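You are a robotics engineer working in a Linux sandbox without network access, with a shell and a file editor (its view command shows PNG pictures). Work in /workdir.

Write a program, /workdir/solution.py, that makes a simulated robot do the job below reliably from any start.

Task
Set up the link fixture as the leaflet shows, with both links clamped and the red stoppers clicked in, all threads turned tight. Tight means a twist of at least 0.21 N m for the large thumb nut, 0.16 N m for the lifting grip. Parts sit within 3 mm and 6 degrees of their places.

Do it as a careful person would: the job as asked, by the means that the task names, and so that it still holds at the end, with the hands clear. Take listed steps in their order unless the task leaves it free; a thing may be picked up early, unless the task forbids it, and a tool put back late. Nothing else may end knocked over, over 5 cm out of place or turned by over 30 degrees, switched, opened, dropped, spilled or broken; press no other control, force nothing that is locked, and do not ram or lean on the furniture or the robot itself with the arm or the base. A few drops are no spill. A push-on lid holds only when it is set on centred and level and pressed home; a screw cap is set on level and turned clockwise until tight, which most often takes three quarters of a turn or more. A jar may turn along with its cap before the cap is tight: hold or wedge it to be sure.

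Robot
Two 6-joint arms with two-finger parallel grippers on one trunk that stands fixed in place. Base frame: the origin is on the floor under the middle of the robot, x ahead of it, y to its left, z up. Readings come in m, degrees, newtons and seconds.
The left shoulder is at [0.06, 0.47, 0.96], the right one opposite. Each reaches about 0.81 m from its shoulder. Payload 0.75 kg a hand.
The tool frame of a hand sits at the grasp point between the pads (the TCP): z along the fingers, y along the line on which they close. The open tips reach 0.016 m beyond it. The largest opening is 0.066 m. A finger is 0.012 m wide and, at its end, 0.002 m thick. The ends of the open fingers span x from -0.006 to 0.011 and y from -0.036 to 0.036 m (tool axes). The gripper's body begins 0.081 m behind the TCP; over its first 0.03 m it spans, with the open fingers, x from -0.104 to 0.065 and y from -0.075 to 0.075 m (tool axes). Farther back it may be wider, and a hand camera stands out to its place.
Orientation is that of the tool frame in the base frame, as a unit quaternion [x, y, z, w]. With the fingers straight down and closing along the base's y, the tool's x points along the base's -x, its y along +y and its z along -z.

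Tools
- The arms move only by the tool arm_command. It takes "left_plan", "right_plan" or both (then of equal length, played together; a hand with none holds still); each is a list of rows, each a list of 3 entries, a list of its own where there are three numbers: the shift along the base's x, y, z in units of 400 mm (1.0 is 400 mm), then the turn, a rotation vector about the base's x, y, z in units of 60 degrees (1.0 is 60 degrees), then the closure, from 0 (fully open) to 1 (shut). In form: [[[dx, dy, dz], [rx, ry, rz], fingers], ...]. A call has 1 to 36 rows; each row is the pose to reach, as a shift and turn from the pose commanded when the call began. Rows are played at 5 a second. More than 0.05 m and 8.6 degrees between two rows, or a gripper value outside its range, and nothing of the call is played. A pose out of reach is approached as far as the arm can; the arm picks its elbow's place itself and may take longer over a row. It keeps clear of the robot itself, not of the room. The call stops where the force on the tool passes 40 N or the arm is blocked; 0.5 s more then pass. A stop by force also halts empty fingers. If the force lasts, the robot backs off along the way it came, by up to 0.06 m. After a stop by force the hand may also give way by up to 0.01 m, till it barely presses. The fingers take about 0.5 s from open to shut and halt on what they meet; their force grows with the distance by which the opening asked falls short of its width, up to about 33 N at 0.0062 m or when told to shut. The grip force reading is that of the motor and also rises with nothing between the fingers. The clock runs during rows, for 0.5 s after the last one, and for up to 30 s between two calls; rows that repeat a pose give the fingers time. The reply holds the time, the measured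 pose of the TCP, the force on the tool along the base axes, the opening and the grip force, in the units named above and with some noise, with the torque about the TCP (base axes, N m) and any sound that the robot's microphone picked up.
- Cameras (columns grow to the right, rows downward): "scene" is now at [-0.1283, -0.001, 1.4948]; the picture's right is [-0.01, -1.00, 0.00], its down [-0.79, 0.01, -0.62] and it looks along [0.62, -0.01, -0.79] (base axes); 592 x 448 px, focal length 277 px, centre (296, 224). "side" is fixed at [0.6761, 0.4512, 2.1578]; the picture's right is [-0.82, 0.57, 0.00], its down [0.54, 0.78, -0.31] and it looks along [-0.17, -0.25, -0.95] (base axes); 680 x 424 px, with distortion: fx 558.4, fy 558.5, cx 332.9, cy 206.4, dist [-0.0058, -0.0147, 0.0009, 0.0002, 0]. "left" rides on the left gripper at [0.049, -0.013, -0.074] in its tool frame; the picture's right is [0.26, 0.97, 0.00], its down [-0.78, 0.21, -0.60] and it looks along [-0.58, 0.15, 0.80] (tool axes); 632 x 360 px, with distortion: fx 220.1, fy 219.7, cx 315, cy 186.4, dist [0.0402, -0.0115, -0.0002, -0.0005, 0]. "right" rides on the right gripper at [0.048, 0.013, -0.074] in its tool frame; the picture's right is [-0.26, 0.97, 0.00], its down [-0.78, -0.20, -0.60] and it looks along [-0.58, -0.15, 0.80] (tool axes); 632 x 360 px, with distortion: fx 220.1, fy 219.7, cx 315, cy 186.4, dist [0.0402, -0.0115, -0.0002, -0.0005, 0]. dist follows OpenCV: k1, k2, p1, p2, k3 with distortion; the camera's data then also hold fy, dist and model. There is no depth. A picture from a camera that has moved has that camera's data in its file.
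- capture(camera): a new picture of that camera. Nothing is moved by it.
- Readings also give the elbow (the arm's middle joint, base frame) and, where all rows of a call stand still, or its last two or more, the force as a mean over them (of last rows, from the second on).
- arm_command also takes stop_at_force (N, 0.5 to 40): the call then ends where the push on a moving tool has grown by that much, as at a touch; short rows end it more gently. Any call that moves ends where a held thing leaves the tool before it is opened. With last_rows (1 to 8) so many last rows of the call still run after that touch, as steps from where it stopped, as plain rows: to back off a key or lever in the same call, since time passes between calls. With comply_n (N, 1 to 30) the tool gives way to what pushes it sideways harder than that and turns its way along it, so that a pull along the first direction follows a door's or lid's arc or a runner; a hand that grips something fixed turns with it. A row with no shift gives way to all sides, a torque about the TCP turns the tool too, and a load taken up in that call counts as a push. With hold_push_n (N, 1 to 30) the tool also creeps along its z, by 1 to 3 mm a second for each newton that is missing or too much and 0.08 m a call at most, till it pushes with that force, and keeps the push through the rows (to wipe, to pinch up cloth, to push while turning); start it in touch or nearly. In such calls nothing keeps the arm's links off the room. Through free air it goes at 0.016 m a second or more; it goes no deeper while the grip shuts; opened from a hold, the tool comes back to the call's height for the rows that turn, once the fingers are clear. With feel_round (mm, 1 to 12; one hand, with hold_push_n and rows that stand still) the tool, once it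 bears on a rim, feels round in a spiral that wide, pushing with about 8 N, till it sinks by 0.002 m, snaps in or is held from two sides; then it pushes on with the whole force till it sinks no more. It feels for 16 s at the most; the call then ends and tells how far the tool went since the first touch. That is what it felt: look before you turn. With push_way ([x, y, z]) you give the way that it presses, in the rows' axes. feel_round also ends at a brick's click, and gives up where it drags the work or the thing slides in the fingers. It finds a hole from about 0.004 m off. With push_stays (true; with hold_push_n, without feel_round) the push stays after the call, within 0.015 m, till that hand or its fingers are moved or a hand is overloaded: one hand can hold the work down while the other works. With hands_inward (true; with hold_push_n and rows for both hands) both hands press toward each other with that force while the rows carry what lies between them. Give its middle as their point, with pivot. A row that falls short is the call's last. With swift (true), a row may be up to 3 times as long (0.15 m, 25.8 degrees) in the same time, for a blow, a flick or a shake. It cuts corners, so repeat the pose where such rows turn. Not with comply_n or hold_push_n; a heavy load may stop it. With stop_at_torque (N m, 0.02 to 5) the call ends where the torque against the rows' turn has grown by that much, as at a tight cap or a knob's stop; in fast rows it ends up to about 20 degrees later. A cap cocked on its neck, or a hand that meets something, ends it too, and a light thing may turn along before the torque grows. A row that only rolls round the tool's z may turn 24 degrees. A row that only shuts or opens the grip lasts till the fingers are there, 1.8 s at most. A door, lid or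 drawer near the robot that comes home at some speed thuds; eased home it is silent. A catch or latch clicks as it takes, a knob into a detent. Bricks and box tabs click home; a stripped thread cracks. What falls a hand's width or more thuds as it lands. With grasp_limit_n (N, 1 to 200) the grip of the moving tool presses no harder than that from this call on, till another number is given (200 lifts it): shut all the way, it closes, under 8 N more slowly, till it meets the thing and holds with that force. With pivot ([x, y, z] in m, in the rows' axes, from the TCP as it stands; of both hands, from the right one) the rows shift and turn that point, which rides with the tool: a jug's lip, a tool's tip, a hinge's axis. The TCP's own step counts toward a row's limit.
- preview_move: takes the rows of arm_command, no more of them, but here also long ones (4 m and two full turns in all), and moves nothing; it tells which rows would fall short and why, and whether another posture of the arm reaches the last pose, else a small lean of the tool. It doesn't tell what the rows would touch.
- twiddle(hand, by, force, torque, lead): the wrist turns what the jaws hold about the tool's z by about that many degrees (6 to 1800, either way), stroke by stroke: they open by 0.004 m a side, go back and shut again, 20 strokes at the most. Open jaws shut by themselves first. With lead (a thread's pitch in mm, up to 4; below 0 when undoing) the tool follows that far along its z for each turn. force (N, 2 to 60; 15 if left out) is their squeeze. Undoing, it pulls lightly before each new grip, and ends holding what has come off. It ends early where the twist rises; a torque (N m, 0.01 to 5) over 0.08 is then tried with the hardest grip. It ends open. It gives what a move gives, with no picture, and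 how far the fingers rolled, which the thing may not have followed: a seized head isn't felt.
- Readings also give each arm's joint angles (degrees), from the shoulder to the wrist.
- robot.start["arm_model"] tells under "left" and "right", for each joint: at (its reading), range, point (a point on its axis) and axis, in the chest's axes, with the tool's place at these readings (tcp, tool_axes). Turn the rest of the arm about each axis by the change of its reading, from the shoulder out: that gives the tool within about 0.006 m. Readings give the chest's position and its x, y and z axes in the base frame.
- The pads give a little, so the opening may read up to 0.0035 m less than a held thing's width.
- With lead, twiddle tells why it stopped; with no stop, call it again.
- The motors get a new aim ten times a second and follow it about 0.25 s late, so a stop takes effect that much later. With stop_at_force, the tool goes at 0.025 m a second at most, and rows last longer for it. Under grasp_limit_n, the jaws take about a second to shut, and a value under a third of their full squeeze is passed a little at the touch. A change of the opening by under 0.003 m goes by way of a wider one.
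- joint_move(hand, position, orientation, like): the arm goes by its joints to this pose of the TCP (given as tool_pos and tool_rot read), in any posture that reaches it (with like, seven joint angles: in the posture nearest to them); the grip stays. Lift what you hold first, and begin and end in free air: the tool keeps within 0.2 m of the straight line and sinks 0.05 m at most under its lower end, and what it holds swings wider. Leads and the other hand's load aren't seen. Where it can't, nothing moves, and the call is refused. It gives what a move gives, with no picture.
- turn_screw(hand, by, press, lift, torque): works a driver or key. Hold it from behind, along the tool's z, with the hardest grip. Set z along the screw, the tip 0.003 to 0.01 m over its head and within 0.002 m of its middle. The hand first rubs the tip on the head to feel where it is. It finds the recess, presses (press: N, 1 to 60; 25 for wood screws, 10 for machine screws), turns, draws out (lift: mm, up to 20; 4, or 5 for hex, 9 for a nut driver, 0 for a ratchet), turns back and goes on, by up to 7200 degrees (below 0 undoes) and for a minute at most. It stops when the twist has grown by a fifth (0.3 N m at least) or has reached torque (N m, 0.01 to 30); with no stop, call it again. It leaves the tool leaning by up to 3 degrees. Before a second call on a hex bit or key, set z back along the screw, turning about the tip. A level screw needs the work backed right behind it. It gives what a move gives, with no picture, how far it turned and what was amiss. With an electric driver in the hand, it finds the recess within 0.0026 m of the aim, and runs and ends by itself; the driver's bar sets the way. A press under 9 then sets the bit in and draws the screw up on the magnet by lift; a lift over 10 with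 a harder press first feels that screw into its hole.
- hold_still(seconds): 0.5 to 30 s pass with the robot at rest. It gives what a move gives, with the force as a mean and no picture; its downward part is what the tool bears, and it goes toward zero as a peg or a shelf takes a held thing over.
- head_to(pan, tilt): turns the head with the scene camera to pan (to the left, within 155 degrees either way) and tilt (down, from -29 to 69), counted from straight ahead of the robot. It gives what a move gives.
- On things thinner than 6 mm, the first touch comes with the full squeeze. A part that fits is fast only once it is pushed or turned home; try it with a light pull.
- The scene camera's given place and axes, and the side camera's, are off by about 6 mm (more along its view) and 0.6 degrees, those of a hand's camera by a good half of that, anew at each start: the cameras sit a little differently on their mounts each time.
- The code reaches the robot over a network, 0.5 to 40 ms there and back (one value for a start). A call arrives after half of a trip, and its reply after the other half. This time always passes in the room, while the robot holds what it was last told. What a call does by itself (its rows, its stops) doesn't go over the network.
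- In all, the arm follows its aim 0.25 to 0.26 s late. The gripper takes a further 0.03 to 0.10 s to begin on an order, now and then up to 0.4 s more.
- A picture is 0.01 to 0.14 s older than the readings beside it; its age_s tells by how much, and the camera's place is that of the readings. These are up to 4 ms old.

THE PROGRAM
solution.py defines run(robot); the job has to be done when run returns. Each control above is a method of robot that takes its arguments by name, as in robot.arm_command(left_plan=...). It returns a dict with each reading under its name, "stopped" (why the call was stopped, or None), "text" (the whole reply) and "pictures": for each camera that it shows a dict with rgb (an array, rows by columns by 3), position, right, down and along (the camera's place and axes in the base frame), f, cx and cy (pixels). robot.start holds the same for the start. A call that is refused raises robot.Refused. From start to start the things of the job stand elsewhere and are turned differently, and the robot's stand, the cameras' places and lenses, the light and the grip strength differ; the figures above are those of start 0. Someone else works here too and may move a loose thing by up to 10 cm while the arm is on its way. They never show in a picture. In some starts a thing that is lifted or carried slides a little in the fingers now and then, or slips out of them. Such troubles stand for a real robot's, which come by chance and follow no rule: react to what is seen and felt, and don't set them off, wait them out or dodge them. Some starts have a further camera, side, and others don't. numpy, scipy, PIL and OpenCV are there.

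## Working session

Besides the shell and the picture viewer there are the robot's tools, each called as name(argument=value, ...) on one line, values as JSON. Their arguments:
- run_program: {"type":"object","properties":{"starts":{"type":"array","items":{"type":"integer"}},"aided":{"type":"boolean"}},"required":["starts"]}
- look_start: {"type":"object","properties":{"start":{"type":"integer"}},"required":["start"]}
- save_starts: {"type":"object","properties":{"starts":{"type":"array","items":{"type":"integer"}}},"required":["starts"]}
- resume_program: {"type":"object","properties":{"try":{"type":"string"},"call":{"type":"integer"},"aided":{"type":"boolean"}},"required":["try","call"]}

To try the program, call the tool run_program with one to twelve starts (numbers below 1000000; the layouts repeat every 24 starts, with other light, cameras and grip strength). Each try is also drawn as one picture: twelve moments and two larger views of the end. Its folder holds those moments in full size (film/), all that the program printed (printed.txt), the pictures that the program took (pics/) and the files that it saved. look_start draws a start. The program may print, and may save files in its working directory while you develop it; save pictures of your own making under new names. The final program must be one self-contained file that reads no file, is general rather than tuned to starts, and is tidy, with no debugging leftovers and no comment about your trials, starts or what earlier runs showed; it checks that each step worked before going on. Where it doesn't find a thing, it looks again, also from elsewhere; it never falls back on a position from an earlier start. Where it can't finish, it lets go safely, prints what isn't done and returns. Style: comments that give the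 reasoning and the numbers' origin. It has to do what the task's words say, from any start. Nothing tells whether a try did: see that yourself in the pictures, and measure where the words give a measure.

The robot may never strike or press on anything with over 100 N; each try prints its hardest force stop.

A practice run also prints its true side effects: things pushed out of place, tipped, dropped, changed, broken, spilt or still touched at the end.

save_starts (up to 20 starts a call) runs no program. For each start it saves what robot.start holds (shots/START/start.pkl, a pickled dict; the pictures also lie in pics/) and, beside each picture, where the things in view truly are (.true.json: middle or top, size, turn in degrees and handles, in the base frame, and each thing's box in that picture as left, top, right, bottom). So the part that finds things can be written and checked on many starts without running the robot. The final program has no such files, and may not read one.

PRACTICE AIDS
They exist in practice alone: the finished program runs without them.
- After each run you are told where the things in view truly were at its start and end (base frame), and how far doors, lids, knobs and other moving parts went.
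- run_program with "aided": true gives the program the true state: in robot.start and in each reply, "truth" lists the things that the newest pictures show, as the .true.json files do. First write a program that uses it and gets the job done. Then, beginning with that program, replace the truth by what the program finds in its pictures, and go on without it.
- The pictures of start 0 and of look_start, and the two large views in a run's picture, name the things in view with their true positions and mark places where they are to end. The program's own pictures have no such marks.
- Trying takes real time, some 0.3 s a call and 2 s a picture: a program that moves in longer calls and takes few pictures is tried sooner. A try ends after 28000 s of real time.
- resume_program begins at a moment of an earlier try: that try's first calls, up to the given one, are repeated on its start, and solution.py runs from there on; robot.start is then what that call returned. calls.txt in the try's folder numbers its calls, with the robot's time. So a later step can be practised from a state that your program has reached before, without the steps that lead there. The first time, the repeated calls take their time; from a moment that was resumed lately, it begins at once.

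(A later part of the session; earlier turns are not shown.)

```bash
cd /workdir && ls -la . src dev && wc -l src/*.py && cat src/a_math.py src/b_shape.py src/c_hand.py
```

```text
.:
total 40
drwxr-xr-x  8 agent agent 4096 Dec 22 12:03 .
drwxr-xr-x 22 root  root  4096 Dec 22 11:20 ..
drwxr-xr-x  2 agent agent 4096 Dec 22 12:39 dev
drwxr-xr-x  2 agent agent 4096 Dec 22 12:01 pics
drwxr-xr-x 20 agent agent 4096 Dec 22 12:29 runs
drwxr-xr-x 26 agent agent 4096 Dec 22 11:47 shots
-rw-r--r--  1 agent agent 6990 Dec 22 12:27 solution.py
drwxr-xr-x  2 agent agent 4096 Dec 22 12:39 src
drwxr-xr-x  3 agent agent 4096 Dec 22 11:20 start0

dev:
total 162564
drwxr-xr-x 2 agent agent      4096 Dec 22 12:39 .
drwxr-xr-x 8 agent agent      4096 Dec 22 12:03 ..
-rw-r--r-- 1 agent agent      2925 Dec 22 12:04 base0.py
-rw-r--r-- 1 agent agent      2219 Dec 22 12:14 bundle.py
-rw-r--r-- 1 agent agent      5354 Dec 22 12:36 cal1.pkl
-rw-r--r-- 1 agent agent       930 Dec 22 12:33 cal1.py
-rw-r--r-- 1 agent agent       835 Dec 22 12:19 common.py
-rw-r--r-- 1 agent agent       306 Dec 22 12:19 cu.py
-rw-r--r-- 1 agent agent      1679 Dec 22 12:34 det0.py
-rw-r--r-- 1 agent agent      1008 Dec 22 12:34 det1.py
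-rw-r--r-- 1 agent agent     16668 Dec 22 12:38 det2.pkl
-rw-r--r-- 1 agent agent      1121 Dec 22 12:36 det2.py
-rw-r--r-- 1 agent agent      1309 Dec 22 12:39 det3.py
-rw-r--r-- 1 agent agent       600 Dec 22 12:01 dyn.py
-rw-r--r-- 1 agent agent      1494 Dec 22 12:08 dyn2.py
-rw-r--r-- 1 agent agent      1288 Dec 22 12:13 dyn3.py
-rw-r--r-- 1 agent agent       720 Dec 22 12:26 dyn4.py
-rw-r--r-- 1 agent agent      1658 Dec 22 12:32 dyn5.py
-rw-r--r-- 1 agent agent       792 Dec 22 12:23 err1.py
-rw-r--r-- 1 agent agent       647 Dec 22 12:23 err2.py
-rw-r--r-- 1 agent agent      1118 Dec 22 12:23 err3.py
-rw-r--r-- 1 agent agent      2460 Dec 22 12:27 exp8.py
-rw-r--r-- 1 agent agent       955 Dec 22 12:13 fing0.py
-rw-r--r-- 1 agent agent      1725 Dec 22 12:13 fing1.py
-rw-r--r-- 1 agent agent      2003 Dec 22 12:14 fing2.py
-rw-r--r-- 1 agent agent      1188 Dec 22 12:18 fing3.py
-rw-r--r-- 1 agent agent       866 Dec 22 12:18 fing4.py
-rw-r--r-- 1 agent agent       650 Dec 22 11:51 geo.py
-rw-r--r-- 1 agent agent      1754 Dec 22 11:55 leaf.py
-rw-r--r-- 1 agent agent       955 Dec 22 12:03 lib.py
-rw-r--r-- 1 agent agent       709 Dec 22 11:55 mont.py
-rw-r--r-- 1 agent agent      1470 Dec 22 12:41 o1.txt
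-rw-r--r-- 1 agent agent      1420 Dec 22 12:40 o2.txt
-rw-r--r-- 1 agent agent       544 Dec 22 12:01 ortho.py
-rw-r--r-- 1 agent agent      3290 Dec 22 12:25 parts1.py
-rw-r--r-- 1 agent agent      1344 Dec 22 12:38 parts2.py
-rw-r--r-- 1 agent agent 165021863 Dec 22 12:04 plate1.pkl
-rw-r--r-- 1 agent agent      2143 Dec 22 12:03 plate1.py
-rw-r--r-- 1 agent agent   1246853 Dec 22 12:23 plate2.pkl
-rw-r--r-- 1 agent agent      1857 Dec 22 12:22 plate2.py
-rw-r--r-- 1 agent agent      1373 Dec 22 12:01 plot.py
-rw-r--r-- 1 agent agent      1396 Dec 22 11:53 reach.py
-rw-r--r-- 1 agent agent       936 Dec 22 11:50 stats.py
-rw-r--r-- 1 agent agent       349 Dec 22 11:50 stats2.py

src:
total 88
drwxr-xr-x 2 agent agent  4096 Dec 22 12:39 .
drwxr-xr-x 8 agent agent  4096 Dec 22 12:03 ..
-rw-r--r-- 1 agent agent  2430 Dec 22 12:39 a_math.py
-rw-r--r-- 1 agent agent  4483 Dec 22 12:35 b_shape.py
-rw-r--r-- 1 agent agent  1832 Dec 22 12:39 c_hand.py
-rw-r--r-- 1 agent agent  6590 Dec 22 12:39 c_parts.py
-rw-r--r-- 1 agent agent  9600 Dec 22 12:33 d_fit.py
-rw-r--r-- 1 agent agent  2618 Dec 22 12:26 e_kin.py
-rw-r--r-- 1 agent agent 10441 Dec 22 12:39 f_arm.py
-rw-r--r-- 1 agent agent  3792 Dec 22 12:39 g_plate.py
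-rw-r--r-- 1 agent agent  6971 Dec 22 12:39 h_find.py
-rw-r--r-- 1 agent agent  5512 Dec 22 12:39 i_plan.py
-rw-r--r-- 1 agent agent  6846 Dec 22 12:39 j_bench.py
   89 src/a_math.py
   92 src/b_shape.py
   42 src/c_hand.py
  142 src/c_parts.py
  182 src/d_fit.py
   60 src/e_kin.py
  216 src/f_arm.py
   79 src/g_plate.py
  136 src/h_find.py
  116 src/i_plan.py
  146 src/j_bench.py
 1300 total
import cv2
import numpy as np
from scipy.optimize import least_squares
from scipy.spatial import ConvexHull
from scipy.spatial.transform import Rotation

# ----------------------------------------------------------------------------
# Geometry. Lengths are in mm and angles in degrees; a pose is a 4 x 4 matrix.
# ----------------------------------------------------------------------------

UP = np.array([0.0, 0.0, 1.0])


def shift(x=0.0, y=0.0, z=0.0):
    pose = np.eye(4)
    pose[:3, 3] = x, y, z
    return pose


def turn(x=0.0, y=0.0, z=0.0):
    """The pose that turns by this rotation vector."""
    pose = np.eye(4)
    pose[:3, :3] = cv2.Rodrigues(np.radians([x, y, z]))[0]
    return pose


def inverse(pose):
    back = np.eye(4)
    back[:3, :3] = pose[:3, :3].T
    back[:3, 3] = -pose[:3, 3] @ pose[:3, :3]
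    return back


def apply(pose, points):
    return np.asarray(points, float) @ pose[:3, :3].T + pose[:3, 3]


def rotation_vector(pose):
    return Rotation.from_matrix(pose[:3, :3]).as_rotvec(degrees=True)


def motion(step):
    """The pose for six numbers: a shift, then a rotation vector."""
    return shift(*step[:3]) @ turn(*step[3:])


def step_of(pose):
    return np.r_[pose[:3, 3], rotation_vector(pose)]


def about(point, pose):
    """The same motion, but with its turn about this point."""
    return shift(*point) @ pose @ shift(*-np.asarray(point, float))


def unit(vectors):
    vectors = np.asarray(vectors, float)
    return vectors / (np.linalg.norm(vectors, axis=-1, keepdims=True) + 1e-12)


def bearing(vector):
    return np.degrees(np.arctan2(vector[1], vector[0]))


def angle_between(a, b):
    return np.degrees(np.arccos(np.clip(unit(a) @ unit(b), -1, 1)))


def wrap(angle, period=360.0):
    return (angle + period / 2) % period - period / 2


def swing(a, b):
    """The shortest turn that takes direction a to direction b."""
    return turn(*unit(np.cross(a, b)) * angle_between(a, b))


def raised(pose, height):
    return shift(z=height) @ pose


def line(start, end, stride):
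    """The poses after start on a straight way to end; 6 mm of stride allow one degree."""
    move, rotation = (end - start)[:3, 3], rotation_vector(inverse(start) @ end)
    count = int(max(np.linalg.norm(move), 6 * np.linalg.norm(rotation)) / stride) + 1
    return [shift(*move * share) @ start @ turn(*rotation * share)
            for share in np.arange(1, count + 1) / count]


# ----------------------------------------------------------------------------
# Shapes: unions of convex pieces, with points strung along their edges.
# ----------------------------------------------------------------------------

def ring(radius, z, x=0.0, y=0.0, count=32):
    angles = np.arange(count) * 2 * np.pi / count
    return np.c_[x + radius * np.cos(angles), y + radius * np.sin(angles), np.full(count, z)]


def lathe(*profile, x=0.0, y=0.0):
    """The corners of a turned piece, from its (radius, height) pairs."""
    return np.vstack([ring(radius, z, x, y) for radius, z in profile])


def box(length, width, bottom, top):
    return np.array([(x * length / 2, y * width / 2, z)
                     for x in (-1, 1) for y in (-1, 1) for z in (bottom, top)])


class Shape:
    """Convex pieces, plus marks: closed level lines such as the rims of holes.

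    A mark is seen from above if its points run anticlockwise, else from below.
    """

    def __init__(self, pieces, marks=(), spacing=1.2):
        self.pieces = [np.asarray(piece, float) for piece in pieces]
        self.corners = np.vstack(self.pieces)
        self.middle = (self.corners.min(0) + self.corners.max(0)) / 2
        self.radius = np.linalg.norm(self.corners - self.middle, axis=1).max()
        self.planes = []
        rows = []

        def string(a, b, face, other, outward):
            length = np.linalg.norm(b - a)
            count = max(1, round(length / spacing))
            for along in (np.arange(count) + 0.5) / count:
                rows.append(np.r_[a + (b - a) * along, (b - a) / length, face, other,
                                  outward, length / count])

        for piece in self.pieces:
            hull = ConvexHull(piece)
            self.planes.append(np.unique(hull.equations.round(5), axis=0))
            normals = hull.equations[:, :3]
            for face, k in zip(*np.nonzero(hull.neighbors > np.arange(len(normals))[:, None])):
                other = hull.neighbors[face, k]
                if normals[face] @ normals[other] < 0.99999:
                    a, b = piece[np.delete(hull.simplices[face], k)]
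                    string(a, b, normals[face], normals[other], normals[face] + normals[other])
        solid_rows = len(rows)
        for mark in marks:
            normal = unit(np.cross(mark[1] - mark[0], mark[2] - mark[1]))
            for a, b in zip(mark, np.roll(mark, -1, axis=0)):
                string(a, b, normal, normal, np.cross(normal, b - a))
        rows = np.array(rows)
        self.points, self.tangents, self.faces, self.others = np.split(rows[:, :12], 4, axis=1)
        self.outward, self.lengths = unit(rows[:, 12:15]), rows[:, 15]
        self.marked = np.arange(len(rows)) >= solid_rows
        # Faces that meet at over 50 degrees are lit differently enough to show their edge.
        self.sharp = (np.sum(self.faces * self.others, axis=1) < 0.64) | self.marked

    def distance(self, points):
        """How far these points lie outside the shape; too small near its corners."""
        return np.min([(points @ planes[:, :3].T + planes[:, 3]).max(1)
                       for planes in self.planes], axis=0)

    def hides(self, points, eye, margin=0.0):
        """Which points lie behind or in this shape, grown by margin (all in its frame)."""
        hidden = np.zeros(len(points), bool)
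        rays = points - eye
        nearest = np.clip(rays @ (self.middle - eye) / np.sum(rays * rays, axis=1), 0, 1)
        miss = np.linalg.norm(eye + rays * nearest[:, None] - self.middle, axis=1)
        near = np.flatnonzero(miss < self.radius + 2 * abs(margin))
        for planes in self.planes if len(near) else ():
            rate = rays[near] @ planes[:, :3].T + 1e-12
            cut = (margin - planes[:, :3] @ eye - planes[:, 3]) / rate
            enters = np.where(rate < 0, cut, 0).max(1).clip(0, None)
            leaves = np.where(rate > 0, cut, 1).min(1).clip(None, 1)
            hidden[near] |= enters < leaves
        return hidden

    def edges_seen(self, eye):
        """The numbers of the edge points seen from eye, and which are on the outline."""
        sight = eye - self.points
        front = np.sum(sight * self.faces, axis=1) > 0
        other = np.sum(sight * self.others, axis=1) > 0
        outline = front != other
        seen = np.flatnonzero(outline | (front & self.sharp))
        seen = seen[~self.hides(self.points[seen], eye, -0.02)]
        return seen, outline[seen]


# ----------------------------------------------------------------------------
# The gripper, in its tool frame. The finger's corners were triangulated from
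# the hand cameras at several openings; y counts from the finger's inner tip.
# ----------------------------------------------------------------------------

FINGER_TIP = [(8.8, 0.1, 16.3), (-1.3, 0.1, 14.85), (8.8, 0.43, 16.3), (-1.3, 0.43, 14.85)]
FINGER_WAIST = [(-20.3, 5.4, -38.7), (19.3, 5.7, -38.7), (19.3, 26.4, -38.7), (-14, 26.4, -38.7)]
FINGER_KNEE = [(x, y, z) for y in (6.3, 29) for x, z in
               ((20, -41), (24, -44.5), (27, -48), (28, -52), (26.5, -57), (12, -81), (-32, -81))]
WIDEST = 66.0
PAD = (3.5, 0.0, 11.0)  # the middle of the pad's last centimetre
# The gripper's body as the robot's description gives it: its front face and its far corners.
BODY = np.array([(x, y, -81) for x in np.linspace(-104, 65, 26) for y in np.linspace(-75, 75, 23)]
                + [(x, y, -150) for x in (-104, 65) for y in (-75, 75)])


def both_fingers(pieces, gap):
    return [(np.array(piece) + (0, gap / 2, 0)) * (1, side, 1)
            for piece in pieces for side in (1, -1)]


def finger_outline(gap):
    """The fingers' straight outer edges, by which a hand's camera is located."""
    shape = Shape(both_fingers([FINGER_TIP + FINGER_WAIST], gap))
    x, _, z = shape.points.T
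    shape.lengths[(z < -38) | ((z < -23) & (x > 6))] = 0  # these run into or behind the knee
    shape.sharp[:] = False
    return shape


def finger_bulk(gap):
    pieces = [FINGER_TIP + FINGER_WAIST, FINGER_WAIST + FINGER_KNEE]
    return Shape(both_fingers(pieces, gap), spacing=100)


ONE_FINGER = Shape([FINGER_TIP + FINGER_WAIST, FINGER_WAIST + FINGER_KNEE], spacing=3).points


def hand_points(gap):
    return np.vstack([*both_fingers([ONE_FINGER], gap), BODY])
```

```bash
cd /workdir && cat src/c_parts.py src/d_fit.py
```

```text
# ----------------------------------------------------------------------------
# The fixture and its parts. Sizes were measured by fitting these shapes to
# close-up pictures; a part's frame lies under its middle when it stands upright.
# ----------------------------------------------------------------------------

TABLE = 740.0
PLATE_SIZE = (160.0, 296.0, 20.0)
PLATE_TOP = TABLE + 23  # it stands on low feet
PIN_HOLES = [(-43, -25), (-43, 25), (-43, -79), (-43, 79)]
POST_HOLES = [(38, -52), (38, 52)]
STOPPER_HOLES = [(-58, -127), (-58, 127)]
BALL_HOLE = (58, -122)
TALL_STUDS = [(0, -52), (0, 52)]
SHORT_STUDS = [(0, -127), (0, 127)]
DOWELS = [(58, 107), (58, 129)]


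def drum(radius, bottom, top):
    return lathe((radius, bottom), (radius, top))


PLATE = Shape(
    [box(*PLATE_SIZE[:2], -PLATE_SIZE[2], 0)]
    + [lathe((3.6, -1), (3.6, 57.5), (2.4, 60), x=x, y=y) for x, y in TALL_STUDS]
    + [lathe((4, -1), (4, 9), (2.8, 11.4), x=x, y=y) for x, y in SHORT_STUDS]
    + [lathe((3.1, -1), (3.1, 6.5), (1.9, 10.3), x=x, y=y) for x, y in DOWELS],
    [ring(5, 0, x, y, 24) for x, y in [*PIN_HOLES, *POST_HOLES, *STOPPER_HOLES, BALL_HOLE]]
    + [np.array([(-77.5, -60, 0.2), (-72.4, -60, 0.2), (-72.4, 60, 0.2), (-77.5, 60, 0.2)])],
    spacing=2.5)

SHANK = lathe((4, 0), (4.9, 1.8), (4.9, 15))
BALL = lathe(*[(8.1 * np.cos(angle), 42.9 + 8.1 * np.sin(angle))
               for angle in np.radians(np.arange(-78.75, 90, 11.25))])
WEDGE = [(x, y, z) for y in (-12, 12)
         for x, z in ((49.8, 0), (49.8, 12), (-34, 12), (-52.3, 4.5), (-52.3, 0))]

GREEN, PALE, DARK, BRASS, YELLOW, RED, BLUE = range(7)


class Kind:
    """A sort of thing.

    colours: one for each piece of the shape. fold: how many turns about its z leave it the
    same, 0 for any. rests: the turns (about x, y) from upright in which it can lie still.
    grips: where the pads may hold it, as poses whose y is the line on which they close.
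    """

    def __init__(self, name, count, shape, colours, fold, rests=(), grips=(), pad=PAD):
        self.name, self.count, self.shape, self.fold = name, count, shape, fold
        self.colours = np.broadcast_to(colours, len(shape.pieces))
        self.grips, self.pad = grips, pad
        self.rests = []
        for tilt in [(0, 0), *rests]:
            x, y, _ = apply(turn(*tilt), shape.middle)
            self.rests.append(shift(-x, -y, -apply(turn(*tilt), shape.corners)[:, 2].min())
                              @ turn(*tilt))


# A grip lies some 9 mm over the face that the part is set down on, so the tips stay clear.
PIN = Kind("locating pin", 4,
           Shape([SHANK, drum(9, 14.2, 25.5), lathe((4, 25), (4, 33.6), (2.6, 37))]),
           PALE, 0, [(0, 90)], [shift(z=22.5)])
POST = Kind("heel post", 2,
            Shape([SHANK, drum(10, 14, 41.6), lathe((4, 41), (4, 48), (2.7, 51))]),
            BRASS, 0, [(0, 90)], [shift(z=28)])
BALL_PIN = Kind("datum ball pin", 1,
                Shape([SHANK, drum(9, 14.3, 26.2), drum(2.8, 25, 40), BALL]),
                (PALE, DARK, PALE, PALE), 0, [(0, 92)], [shift(z=22.8)])
STOPPER = Kind("red stopper", 2,
               Shape([lathe((3.2, 0), (4.5, 1.7), (4.5, 10)), drum(9, 9.2, 18.9)]),
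               RED, 0, [(0, 90), (0, 180)], [shift(z=17)])
BLOCK = Kind("setting block", 1,
             Shape([box(40, 25, 0, 25)], [ring(3.4, 25, x) for x in (-11, 11)]),
             YELLOW, 2, [(90, 0)], [shift(z=14), shift(z=14) @ turn(z=90)])
LINK = Kind("link", 2,
            Shape([box(80, 36.4, 0, 16)], [ring(4.6, 16, x) for x in (-27, 27)]),
            PALE, 2, [(90, 0)], [shift(x, 0, 10) for x in (0, -12, 12, -24, 24)])
STRAP = Kind("strap", 2, Shape([WEDGE], [ring(4.5, 12, x) for x in (0, 38)]),
             DARK, 1, [(0, 180), (90, 0), (-90, 0)],
             [shift(x, 0, 9) @ turn(z=way) for x in (0, -16, 16) for way in (0, 180)])
# The washer is so low that only a corner of each fingertip can hold it.
WASHER = Kind("washer", 2, Shape([drum(11.5, 0, 5)], [ring(4.5, 5)]),
              PALE, 0, [], [shift(z=3.4)], pad=(6.0, 0.0, 14.0))
NUT = Kind("thumb nut", 2, Shape([drum(15, 5, 16), drum(9, 0, 6)], [ring(4.3, 16)]),
           BRASS, 0, [(0, 90), (0, 180)], [shift(z=12)])
GRIP = Kind("lifting grip", 2,
            Shape([lathe((15, 35.2), (15, 46.5), (12.2, 50)), drum(10, 1, 36),
                   drum(10.8, 0, 11.3)]),
            DARK, 0, [(0, 83), (0, 180)], [shift(z=41)])
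PARTS = [PIN, POST, BALL_PIN, STOPPER, BLOCK, LINK, STRAP, WASHER, NUT, GRIP]

# These stay where they are. The washers wait on the two pegs of the stand.
FIXTURE = Kind("plate", 1, PLATE, BLUE, 1)
RACK = Kind("rack", 1, Shape([box(144, 144, 0, 18)], spacing=2.5), PALE, 4)
STAND = Kind("washer stand", 1, Shape([box(94, 40, 0, 8)], spacing=2.5), PALE, 2)
STAND_PEGS = [shift(x, 0, 16) for x in (-28, 28)]
FULL_STAND = Kind("washer stand with its washers", 1,
                  Shape(STAND.shape.pieces + [apply(peg, WASHER.shape.corners) for peg in STAND_PEGS],
                        spacing=2.5), PALE, 2)


class Thing:
    def __init__(self, kind, pose):
        self.kind, self.shape, self.pose = kind, kind.shape, pose
        self.seat = None

    @property
    def middle(self):
        return apply(self.pose, self.shape.middle)

    def distance(self, points):
        """The least distance of these points from the thing; negative if one is inside."""
        local = apply(inverse(self.pose), points)
        near = np.all((local > self.shape.corners.min(0) - 40)
                      & (local < self.shape.corners.max(0) + 40), axis=1)
        return self.shape.distance(local[near]).min(initial=40.0)


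class Seat:
    """A part's place on the plate. entry: how far over it the part meets its hole or peg."""

    def __init__(self, kind, place, height, entry, yaw=0):
        self.kind, self.entry = kind, entry
        self.pose = shift(*place, height) @ turn(z=yaw)
        self.name = f"{kind.name} at x {place[0]}, y {place[1]} mm on the plate"


# The leaflet's steps 2 to 10, in its order.
SEATS = [
    *(Seat(PIN, hole, -14, 14) for hole in PIN_HOLES),
    *(Seat(POST, hole, -14, 14) for hole in POST_HOLES),
    Seat(BLOCK, (58, 118), 0, 10.3, yaw=90),
    Seat(BALL_PIN, BALL_HOLE, -14, 14),
    *(Seat(STOPPER, hole, -9, 9) for hole in STOPPER_HOLES),
    *(Seat(LINK, (-43, y), 12, 11, yaw=90) for _, y in TALL_STUDS),
    *(Seat(STRAP, stud, 28, 32) for stud in TALL_STUDS),
    *(Seat(WASHER, stud, 40, 20) for stud in TALL_STUDS),
    *(Seat(NUT, stud, 45, 15) for stud in TALL_STUDS),
    *(Seat(GRIP, stud, 0, 11.4) for stud in SHORT_STUDS),
]


# ----------------------------------------------------------------------------
# Pictures, and fitting a shape's edges to them.
# ----------------------------------------------------------------------------

def sample(image, pixels):
    """Bilinear lookup at an array of (column, row) pairs that has two leading axes."""
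    return cv2.remap(image, pixels.astype(np.float32), None, cv2.INTER_LINEAR,
                     borderMode=cv2.BORDER_CONSTANT)


def on_level(camera, rays, z):
    """Where these rays of a camera meet the level z (far off if they don't)."""
    rays = rays @ camera[:3, :3].T
    return camera[:3, 3] + rays * (z - camera[2, 3]) / np.minimum(rays[:, 2:], -1e-3)


class View:
    """A picture with its lens, the camera's pose and the things that block its sight."""

    def __init__(self, picture):
        self.rgb = np.asarray(picture["rgb"], np.float32)
        self.size = np.array(self.rgb.shape[1::-1])
        self.focal = np.array([picture["f"], picture.get("fy", picture["f"])])
        self.centre = np.array([picture["cx"], picture["cy"]])
        self.dist = np.array(picture.get("dist", np.zeros(5)), float)
        axes = np.array([picture["right"], picture["down"], picture["along"]]).T
        self.pose = shift(*np.array(picture["position"]) * 1000)
        self.pose[:3, :3] = Rotation.from_matrix(axes).as_matrix()
        self.blockers = []
        smooth = cv2.GaussianBlur(self.rgb, (0, 0), 0.6)
        self.slopes = [cv2.Scharr(smooth, cv2.CV_32F, *way, scale=1 / 32)
                       for way in ((1, 0), (0, 1))]
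        logs = np.log(cv2.GaussianBlur(self.rgb, (0, 0), 0.8) + 4)
        # Brightness, then red and blue against green: shade changes the first alone.
        self.tones = np.dstack([logs[..., 1], logs[..., 0] - logs[..., 1],
                                logs[..., 2] - logs[..., 1]])
        # The slope that counts as half an edge: grain, plus a share of the brightness.
        self.faint = 1.5 + 0.035 * cv2.GaussianBlur(self.rgb.mean(2), (0, 0), 4)

    def project(self, points):
        local = apply(inverse(self.pose), points)
        depth = np.maximum(local[..., 2], 1.0)
        x, y = local[..., 0] / depth, local[..., 1] / depth
        k1, k2, p1, p2 = self.dist[:4]
        # The polynomial only holds up to the picture's corners.
        r2 = np.minimum(x * x + y * y, 3.2)
        gain = 1 + k1 * r2 + k2 * r2 * r2 + 2 * p1 * y.clip(-2, 2) + 2 * p2 * x.clip(-2, 2)
        return np.stack([x * gain + p2 * r2, y * gain + p1 * r2], -1) * self.focal + self.centre

    def rays(self, pixels):
        """The lines of sight through these pixels, in the camera's axes."""
        flat = ((np.asarray(pixels, float) - self.centre) / self.focal).reshape(-1, 1, 2)
        flat = cv2.undistortPoints(flat, np.eye(3), self.dist).reshape(-1, 2)
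        return np.c_[flat, np.ones(len(flat))]

    def covered(self, things, grow=0):
        """The mask of the pixels that these (shape, pose) pairs cover."""
        mask = np.zeros(self.rgb.shape[:2], np.uint8)
        for shape, pose in things:
            for piece in shape.pieces:
                corners = self.project(apply(pose, piece)).clip(-2e4, 2e4)
                cv2.fillConvexPoly(mask, cv2.convexHull(np.int32(corners * 16)), 1, shift=4)
        return cv2.dilate(mask, np.ones((2 * grow + 1,) * 2)) > 0

    def shows(self, points, blockers=(), margin=1.0):
        pixels = self.project(points)
        seen = np.all((pixels > 3) & (pixels < self.size - 4), axis=1)
        for shape, pose in [*self.blockers, *blockers]:
            back = inverse(pose)
            seen[seen] = ~shape.hides(apply(back, points[seen]), apply(back, self.pose[:3, 3]),
                                      margin)
        return seen

    def slope_across(self, pixels, normals):
        """The colour slope across each edge point's normal, and along its edge."""
        dx, dy = (sample(slope, pixels) for slope in self.slopes)
        nx, ny = normals[:, :1, None], normals[:, 1:, None]
        return (np.linalg.norm(dx * nx + dy * ny, axis=-1),
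                np.linalg.norm(dy * nx - dx * ny, axis=-1))


class Trace:
    """The edges of a shape in a given pose, as a view should show them."""

    def __init__(self, view, shape, pose, blockers=()):
        seen, outline = shape.edges_seen(apply(inverse(pose), view.pose[:3, 3]))
        free = view.shows(apply(pose, shape.points[seen]), blockers)
        self.share = free.mean() if len(free) else 0.0
        self.view, self.numbers, self.outline = view, seen[free], outline[free]
        self.local = shape.points[self.numbers]
        self.pixels = view.project(apply(pose, self.local))

        def drawn(directions):
            moved = apply(pose, self.local + 0.01 * directions[self.numbers])
            return (view.project(moved) - self.pixels) * 100

        along = drawn(shape.tangents)
        normals = unit(along)[:, ::-1] * (1, -1)
        outward = np.sum(normals * drawn(shape.outward), axis=1) > 0
        self.normals = np.where(outward[:, None], normals, -normals)
        # Blur ties neighbouring pixels together: 3 px of edge make one measurement.
        length = np.linalg.norm(along, axis=1) * shape.lengths[self.numbers]
        self.weights = np.minimum(length / 3, 1)

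    def strength(self, offsets):
        """How clear an edge lies at these pixel offsets from each point (0 to 1); its slope."""
        across, along = self.view.slope_across(self.pixels[:, None] + offsets, self.normals)
        clear = np.maximum(across - along, 0) ** 2
        return clear / (clear + sample(self.view.faint, self.pixels[:, None]) ** 2), across

    def slide(self, reach, stride=1.0):
        """The pixel shift, up to reach, at which the edges match best, and that match."""
        steps = np.arange(-(reach // stride), reach // stride + 1) * stride
        offsets = np.stack(np.meshgrid(steps, steps), -1).reshape(1, -1, 2)
        match = self.weights @ self.strength(offsets)[0] / self.weights.sum()
        best = np.argmax(match - 0.05 * np.sum(offsets[0] ** 2, axis=1) / reach ** 2)
        return offsets[0, best], match[best]

    def nearest_edges(self, reach):
        """For each point, how far along its normal the likeliest edge lies, and how clear."""
        steps = np.arange(-np.ceil(4 * reach) - 1, np.ceil(4 * reach) + 2) / 2
        clear, slope = self.strength(steps[None, :, None] * self.normals[:, None])
        before, here, after = slope[:, :-2], slope[:, 1:-1], slope[:, 2:]
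        clear = clear[:, 1:-1] * ((here >= before) & (here > after))
        liking = clear * np.sqrt(here) * np.exp(-0.5 * (steps[1:-1] / reach) ** 2)
        best = np.arange(len(clear)), liking.argmax(1)
        bend = np.maximum(2 * here[best] - before[best] - after[best], 1e-6)
        fine = np.clip(0.25 * (after[best] - before[best]) / bend, -0.25, 0.25)
        return steps[1:-1][best[1]] + fine, clear[best]


class Fit:
    """The pose of a shape that best explains the edges in some views.

    The pose may differ from guess by about sigma: three shifts and three turns in the
    axes of frame. Results: pose; match, the share of the visible edges that were found;
    seen, how many measurements that makes; information, the inverse covariance that the
    pictures alone give to those six numbers.
    """

    EDGE_NOISE = 0.5  # px; the scatter of edges round a true pose, with room for their bias

    def __init__(self, shape, views, guess, frame, sigma, blockers=(), start=None,
                 reaches=(3, 2, 1.4, 1, 0.8, 0.8)):
        prior = np.diag(1 / np.square(np.asarray(sigma, float)))
        within = inverse(frame) @ guess
        self.step = np.zeros(6)
        if start is not None:
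            self.step = step_of(inverse(frame) @ start @ inverse(within))
        self.pose = frame @ motion(self.step) @ within
        self.match = self.seen = self.share = 0.0
        self.information = np.zeros((6, 6))
        for reach in reaches:
            traces = [Trace(view, shape, self.pose, blockers) for view in views]
            self.traces = [trace for trace in traces if len(trace.local) >= 5]
            if not self.traces:
                self.match = self.seen = 0.0
                return
            nudged = [frame @ motion(self.step + 0.01 * way) @ within for way in np.eye(6)]
            rates = np.vstack([self.rates(trace, nudged) for trace in self.traces])
            gaps, clear = np.hstack([trace.nearest_edges(reach) for trace in self.traces])
            weights = np.hstack([trace.weights for trace in self.traces])
            left = gaps
            for _ in range(4):
                trust = weights * clear / (1 + (left / reach) ** 2) ** 2
                self.information = rates.T * trust @ rates / self.EDGE_NOISE ** 2
                pull = rates.T * trust @ gaps / self.EDGE_NOISE ** 2
                change = np.linalg.solve(self.information + prior, pull - prior @ self.step)
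                left = gaps - rates @ change
            self.pull = pull + self.information @ self.step
            self.step = self.step + change
            self.pose = frame @ motion(self.step) @ within
            self.seen = np.sum(weights * clear * np.exp(-0.5 * (left / 0.8) ** 2))
            self.match = self.seen / weights.sum()
            self.share = max(trace.share for trace in self.traces)

    @staticmethod
    def rates(trace, nudged):
        moved = trace.view.project(np.array([apply(pose, trace.local) for pose in nudged]))
        return np.sum((moved - trace.pixels) * trace.normals, axis=2).T * 100
```

```bash
cd /workdir && cat src/e_kin.py src/f_arm.py
```

```text
# ----------------------------------------------------------------------------
# Kinematics of one arm, from its shoulder. All of it works on stacks of poses.
# The lengths are those of robot.start["arm_model"].
# ----------------------------------------------------------------------------

UPPER_ARM = np.hypot(300.0, 59.55)
ELBOW_KINK = np.degrees(np.arctan2(59.55, 300.0))
FOREARM = 300.0
HAND = 199.8


def hinge(axis, angles):
    """The poses that turn by these angles about the x (0), y (1) or z (2) axis."""
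    angles = np.radians(angles)
    poses = np.tile(np.eye(4), (*np.shape(angles), 1, 1))
    i, j = (axis + 1) % 3, (axis + 2) % 3
    poses[..., i, i] = poses[..., j, j] = np.cos(angles)
    poses[..., j, i], poses[..., i, j] = np.sin(angles), -np.sin(angles)
    return poses


def link_frames(joints):
    """The frames after each of the six joints, then the tool's."""
    q = np.moveaxis(np.asarray(joints, float), -1, 0)
    waist = hinge(2, q[0])
    upper = waist @ hinge(1, q[1] + ELBOW_KINK)
    elbow = upper @ shift(z=UPPER_ARM) @ hinge(1, q[2] - ELBOW_KINK)
    forearm = elbow @ shift(z=FOREARM) @ hinge(2, q[3])
    wrist = forearm @ hinge(1, q[4])
    flange = wrist @ hinge(2, q[5])
    return waist, upper, elbow, forearm, wrist, flange, flange @ shift(z=HAND)


def pose_of(joints):
    return link_frames(joints)[-1]


def joints_for(poses):
    """The elbow-up joint angles; a pose out of reach gives a straight elbow."""
    x, y, z = np.moveaxis(poses[..., :3, 3] - HAND * poses[..., :3, 2], -1, 0)
    bend = np.arccos(np.clip((x * x + y * y + z * z - UPPER_ARM ** 2 - FOREARM ** 2)
                             / (2 * UPPER_ARM * FOREARM), -1, 1))
    slope = (np.arctan2(np.hypot(x, y), z)
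             - np.arctan2(FOREARM * np.sin(bend), UPPER_ARM + FOREARM * np.cos(bend)))
    waist, slope, bend = np.degrees([np.arctan2(y, x), slope, bend])
    rest = hinge(1, -slope - bend) @ hinge(2, -waist) @ poses
    wrist = np.degrees([np.arctan2(rest[..., 1, 2], rest[..., 0, 2]),
                        np.arccos(np.clip(rest[..., 2, 2], -1, 1)),
                        np.arctan2(rest[..., 2, 1], -rest[..., 2, 0])])
    return np.stack([waist, slope - ELBOW_KINK, bend + ELBOW_KINK, *wrist], -1)


def torques_for(joints, wrench):
    """The joint torques (N m) that make this force (N) and torque (N m) at the TCP."""
    *frames, tool = link_frames(joints)
    return np.stack([np.sum(frame[..., :3, axis] * (
        np.cross(tool[..., :3, 3] - frame[..., :3, 3], wrench[:3]) / 1000 + wrench[3:]), -1)
        for frame, axis in zip(frames, (2, 1, 1, 2, 1, 2))], -1)


# ----------------------------------------------------------------------------
# One arm: its reading errors, its friction, its camera and its moves.
# ----------------------------------------------------------------------------

REACH = 597.0  # shoulder to wrist; 9 mm short of a straight elbow, where control is lost
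CRUISE = PLATE_TOP + 78  # the lowest point of hand and load in transit: 18 mm over the studs


class Stopped(Exception):
    """The robot ended a move early."""


def read_pose(reading, side):
    pose = shift(*np.array(reading[side + "_tool_pos"]) * 1000)
    pose[:3, :3] = Rotation.from_quat(reading[side + "_tool_rot"]).as_matrix()
    return pose


def trailing(joints):
    """How far each joint rests from its command: after turning up, and after turning down.

    Measured over the workspace; it grows with the levers of upper arm, forearm and hand.
    """
    frames = link_frames(joints)
    upper, fore, hand = (frames[k][:3, 2] @ frames[0][:3, 0] for k in (1, 2, 6))
    return np.array([
        [-0.18, 0.33 * upper - 0.03, -0.08, -0.21, 0.14 * hand - 0.28, -0.25],
        [0.18, 1.37 * upper + 1.73 * fore + 0.35 * hand, 0.89 * fore + 0.36 * hand, 0.21,
         0.14 * hand + 0.16, 0.25]])


class Arm:
    """Poses given to and taken from an arm are true ones, as far as it is calibrated."""

    # How large the unknown errors may be: six joint zeros, the flex of shoulder and elbow,
    # the shoulder's pose and the fingers' pose on the wrist.
    ERROR_SIZES = np.array([1, 0.7, 0.7, 3, 3, 3, 0.5, 0.5,
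                            8, 8, 5, 0.2, 0.2, 0.5, 1, 1, 1.5, 0.4, 0.4, 0.4])
    GIVE = np.array([0.35, 0.19, 0.18, 1.2, 0.35, 1.2])  # degrees per N m, from pressing a table

    def __init__(self, robot, side):
        self.robot, self.side = robot, side
        self.outward = 1 if side == "left" else -1
        self.base = shift(60, 470 * self.outward, 960)
        self.errors = np.zeros(len(self.ERROR_SIZES))
        self.sightings = []
        self.bias = np.zeros(3)  # where descents have lately ended off their aim, in waist axes
        self.load = np.zeros((0, 3))  # the corners of what it holds, in the tool frame
        self.fences = []  # the things that are too tall to pass over
        self.closure = 0.0
        self.command = None
        self.take(robot.start)
        self.mount = inverse(read_pose(robot.start, side)) @ View(robot.start["pictures"][side]).pose
        self.read_mount = self.mount

    def take(self, reading):
        self.reading = reading
        self.joints = joints_for(inverse(self.base) @ read_pose(reading, self.side))
        self.gap = reading[self.side + "_finger_gap"] * 1000
        self.force = np.array(reading.get(self.side + "_mean force") or reading[self.side + "_force"])

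    @property
    def pose(self):
        return self.true_pose(self.joints)

    @staticmethod
    def bend(joints, errors):
        flex = np.zeros(np.shape(joints))
        flex[..., 1] = errors[6] * np.sin(np.radians(joints[..., 1] + ELBOW_KINK))
        flex[..., 2] = errors[7] * np.sin(np.radians(joints[..., 1] + joints[..., 2] + joints[..., 4]))
        return errors[:6] + flex

    def true_pose(self, joints, errors=None):
        errors = self.errors if errors is None else errors
        return (self.base @ motion(errors[8:14]) @ pose_of(joints + self.bend(joints, errors))
                @ motion(errors[14:]))

    def joints_to(self, poses):
        bent = joints_for(inverse(self.base @ motion(self.errors[8:14])) @ poses
                          @ inverse(motion(self.errors[14:])))
        return bent - self.bend(bent - self.errors[:6], self.errors)

    def calibrate(self):
        """Fit the errors to the sightings: read joints, each with the pose seen from the plate."""
        joints, seen = (np.array(column) for column in zip(*self.sightings))

        def misfit(errors):
            poses = self.true_pose(joints, errors)
            turns = Rotation.from_matrix(seen[:, :3, :3] @ poses[:, :3, :3].transpose(0, 2, 1))
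            # A plate fit is good to about 0.4 mm and 0.1 degrees; a wrong one counts less.
            misses = np.c_[(seen - poses)[:, :3, 3] / 0.4, turns.as_rotvec(degrees=True) / 0.1]
            damping = (1 + np.mean(misses ** 2, axis=1, keepdims=True) / 4) ** 0.35
            return np.r_[(misses / damping).ravel(), errors / self.ERROR_SIZES]

        self.errors = least_squares(misfit, self.errors, x_scale=self.ERROR_SIZES, max_nfev=30).x

    def view_of(self, picture):
        view = View(picture)
        view.arm, view.fingers = self, finger_bulk(self.gap)
        view.joints = joints_for(inverse(self.base) @ view.pose @ inverse(self.read_mount))
        self.aim_view(view)
        return view

    def aim_view(self, view):
        view.tool = self.true_pose(view.joints)
        view.pose = view.tool @ self.mount
        view.blockers = [(view.fingers, view.tool)]

    def look(self):
        return self.view_of(self.robot.capture(camera=self.side)["pictures"][self.side])

    def find_mount(self, views):
        """The camera sits some millimetres off its given place: the open fingers tell where."""
        for view in views:
            view.pose, view.blockers = self.read_mount, []
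        fits = [Fit(finger_outline(self.gap), views, np.eye(4), shift(*self.read_mount[:3, 3]),
                    (4, 4, 4, 0.3, 0.1, 0.3), start=shift(*start),
                    reaches=(12, 8, 6, 4, 3, 2, 1, 1))
                for start in ((0, 0, -4), (0, 3, 0), (0, -3, 0), (0, 0, 5))]
        self.mount = inverse(max(fits, key=lambda fit: fit.seen).pose) @ self.read_mount
        for view in views:
            self.aim_view(view)

    def sync(self):
        """Rows count from a commanded pose that no reading tells; a joint move sets it anew."""
        self.command = self.joints - trailing(self.joints).mean(0)
        pose = self.base @ pose_of(self.command)
        self.take(self.robot.joint_move(
            hand=self.side, position=list(pose[:3, 3] / 1000),
            orientation=list(Rotation.from_matrix(pose[:3, :3]).as_quat())))

    def play(self, commands, swift=False, **options):
        """Send these joint commands as rows, in as many calls as the limits ask for."""
        longest = np.array([48, 8.3]) * (3 if swift else 1)
        while commands:
            origin, steps = pose_of(self.command), [np.zeros((2, 3))]
            while commands and len(steps) < 32 and np.linalg.norm(steps[-1][1]) < 150:
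                self.command, *commands = commands
                pose = pose_of(self.command)
                step = np.array([(pose - origin)[:3, 3], rotation_vector(pose @ inverse(origin))])
                count = int(np.max(np.linalg.norm(step - steps[-1], axis=1) / longest)) + 1
                steps.extend(np.linspace(steps[-1], step, count + 1)[1:])
            rows = [[list(move / 400), list(rotation / 60), self.closure]
                    for move, rotation in steps[1:]]
            reply = self.robot.arm_command(**{self.side + "_plan": rows}, swift=swift, **options)
            self.take(reply)
            if reply["stopped"] or "out of reach" in reply["text"]:
                self.sync()
                raise Stopped(reply["stopped"] or "a pose was out of reach")

    def follow(self, poses, push=np.zeros(6), settle=1, **options):
        """Move through these poses, each joint's command leading by its friction and sag.

        push: a force and torque to bear on with, by way of the joints' give.
        """
        # Less of a turn than this, a quarter of a millimetre at the tool, is left undone.
        least = np.array([0.02, 0.02, 0.04, 0.08, 0.07, 0.1])
        before, ways, commands = self.joints, np.zeros(6), []
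        for joints in self.joints_to(np.array(poses)):
            ways = np.clip(ways + (joints - before) / least, -1, 1)
            up, down = trailing(joints)
            commands.append(joints - (up + down) / 2 - ways * (up - down) / 2
                            + self.GIVE * torques_for(joints, push))
            before = joints
        self.play(commands + commands[-1:] * settle, **options)

    def straight(self, goal, stride):
        """A straight way with a short first row, in which the joints take up their slack."""
        way = line(self.pose, goal, stride)
        return line(self.pose, way[0], 1.0)[:1] + way

    def move(self, goal, stride=8.0, **options):
        self.follow(self.straight(goal, stride), **options)

    def descend(self, goal, stride=5.0, free=True, **options):
        """Come down onto a pose. Descents err alike, so each free one corrects the next."""
        waist = hinge(2, self.joints_to(goal)[0])[:3, :3]
        self.move(shift(*-waist @ self.bias) @ goal, stride, **options)
        if free:
            self.bias += 0.5 * np.clip((self.pose - goal)[:3, 3] @ waist, -3, 3)

    def drawn_in(self, pose, by):
        return shift(*by * unit((self.base - pose)[:2, 3])) @ pose

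    def reach_to(self, poses):
        bend = np.radians(self.joints_to(poses)[..., 2] - ELBOW_KINK)
        return np.sqrt(UPPER_ARM ** 2 + FOREARM ** 2 + 2 * UPPER_ARM * FOREARM * np.cos(bend))

    def aloft(self, pose):
        """The pose lifted over all that stands on the table, in reach and off the fences."""
        points = np.vstack([hand_points(WIDEST), self.load])
        pose = raised(pose, max(0, CRUISE - apply(pose, points)[:, 2].min()))
        for _ in range(40):
            if self.reach_to(pose) <= REACH and all(
                    fence.distance(apply(pose, points)) > 12 for fence in self.fences):
                break
            pose = self.drawn_in(pose, 4)
        return pose

    def travel(self, goal, gap=None):
        """Up, across by the joints, which keeps them in their ranges, and down again."""
        start, end = self.aloft(self.pose), self.aloft(goal)
        first, last = self.joints_to(np.array([start, end]))
        count = int(np.max(np.abs(last - first) / (4, 4, 7, 7, 7, 7))) + 1
        across = [self.aloft(pose) for pose in self.true_pose(np.linspace(first, last, count + 1))]
        way = self.straight(start, 25) + across + line(end, goal, 20)
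        if gap is not None:
            self.closure = 1 - gap / WIDEST
        self.bias *= 0.5
        self.follow(way)

    def set_gap(self, gap, **options):
        self.closure = 1 - gap / WIDEST
        self.play([self.command] * 2, **options)
```

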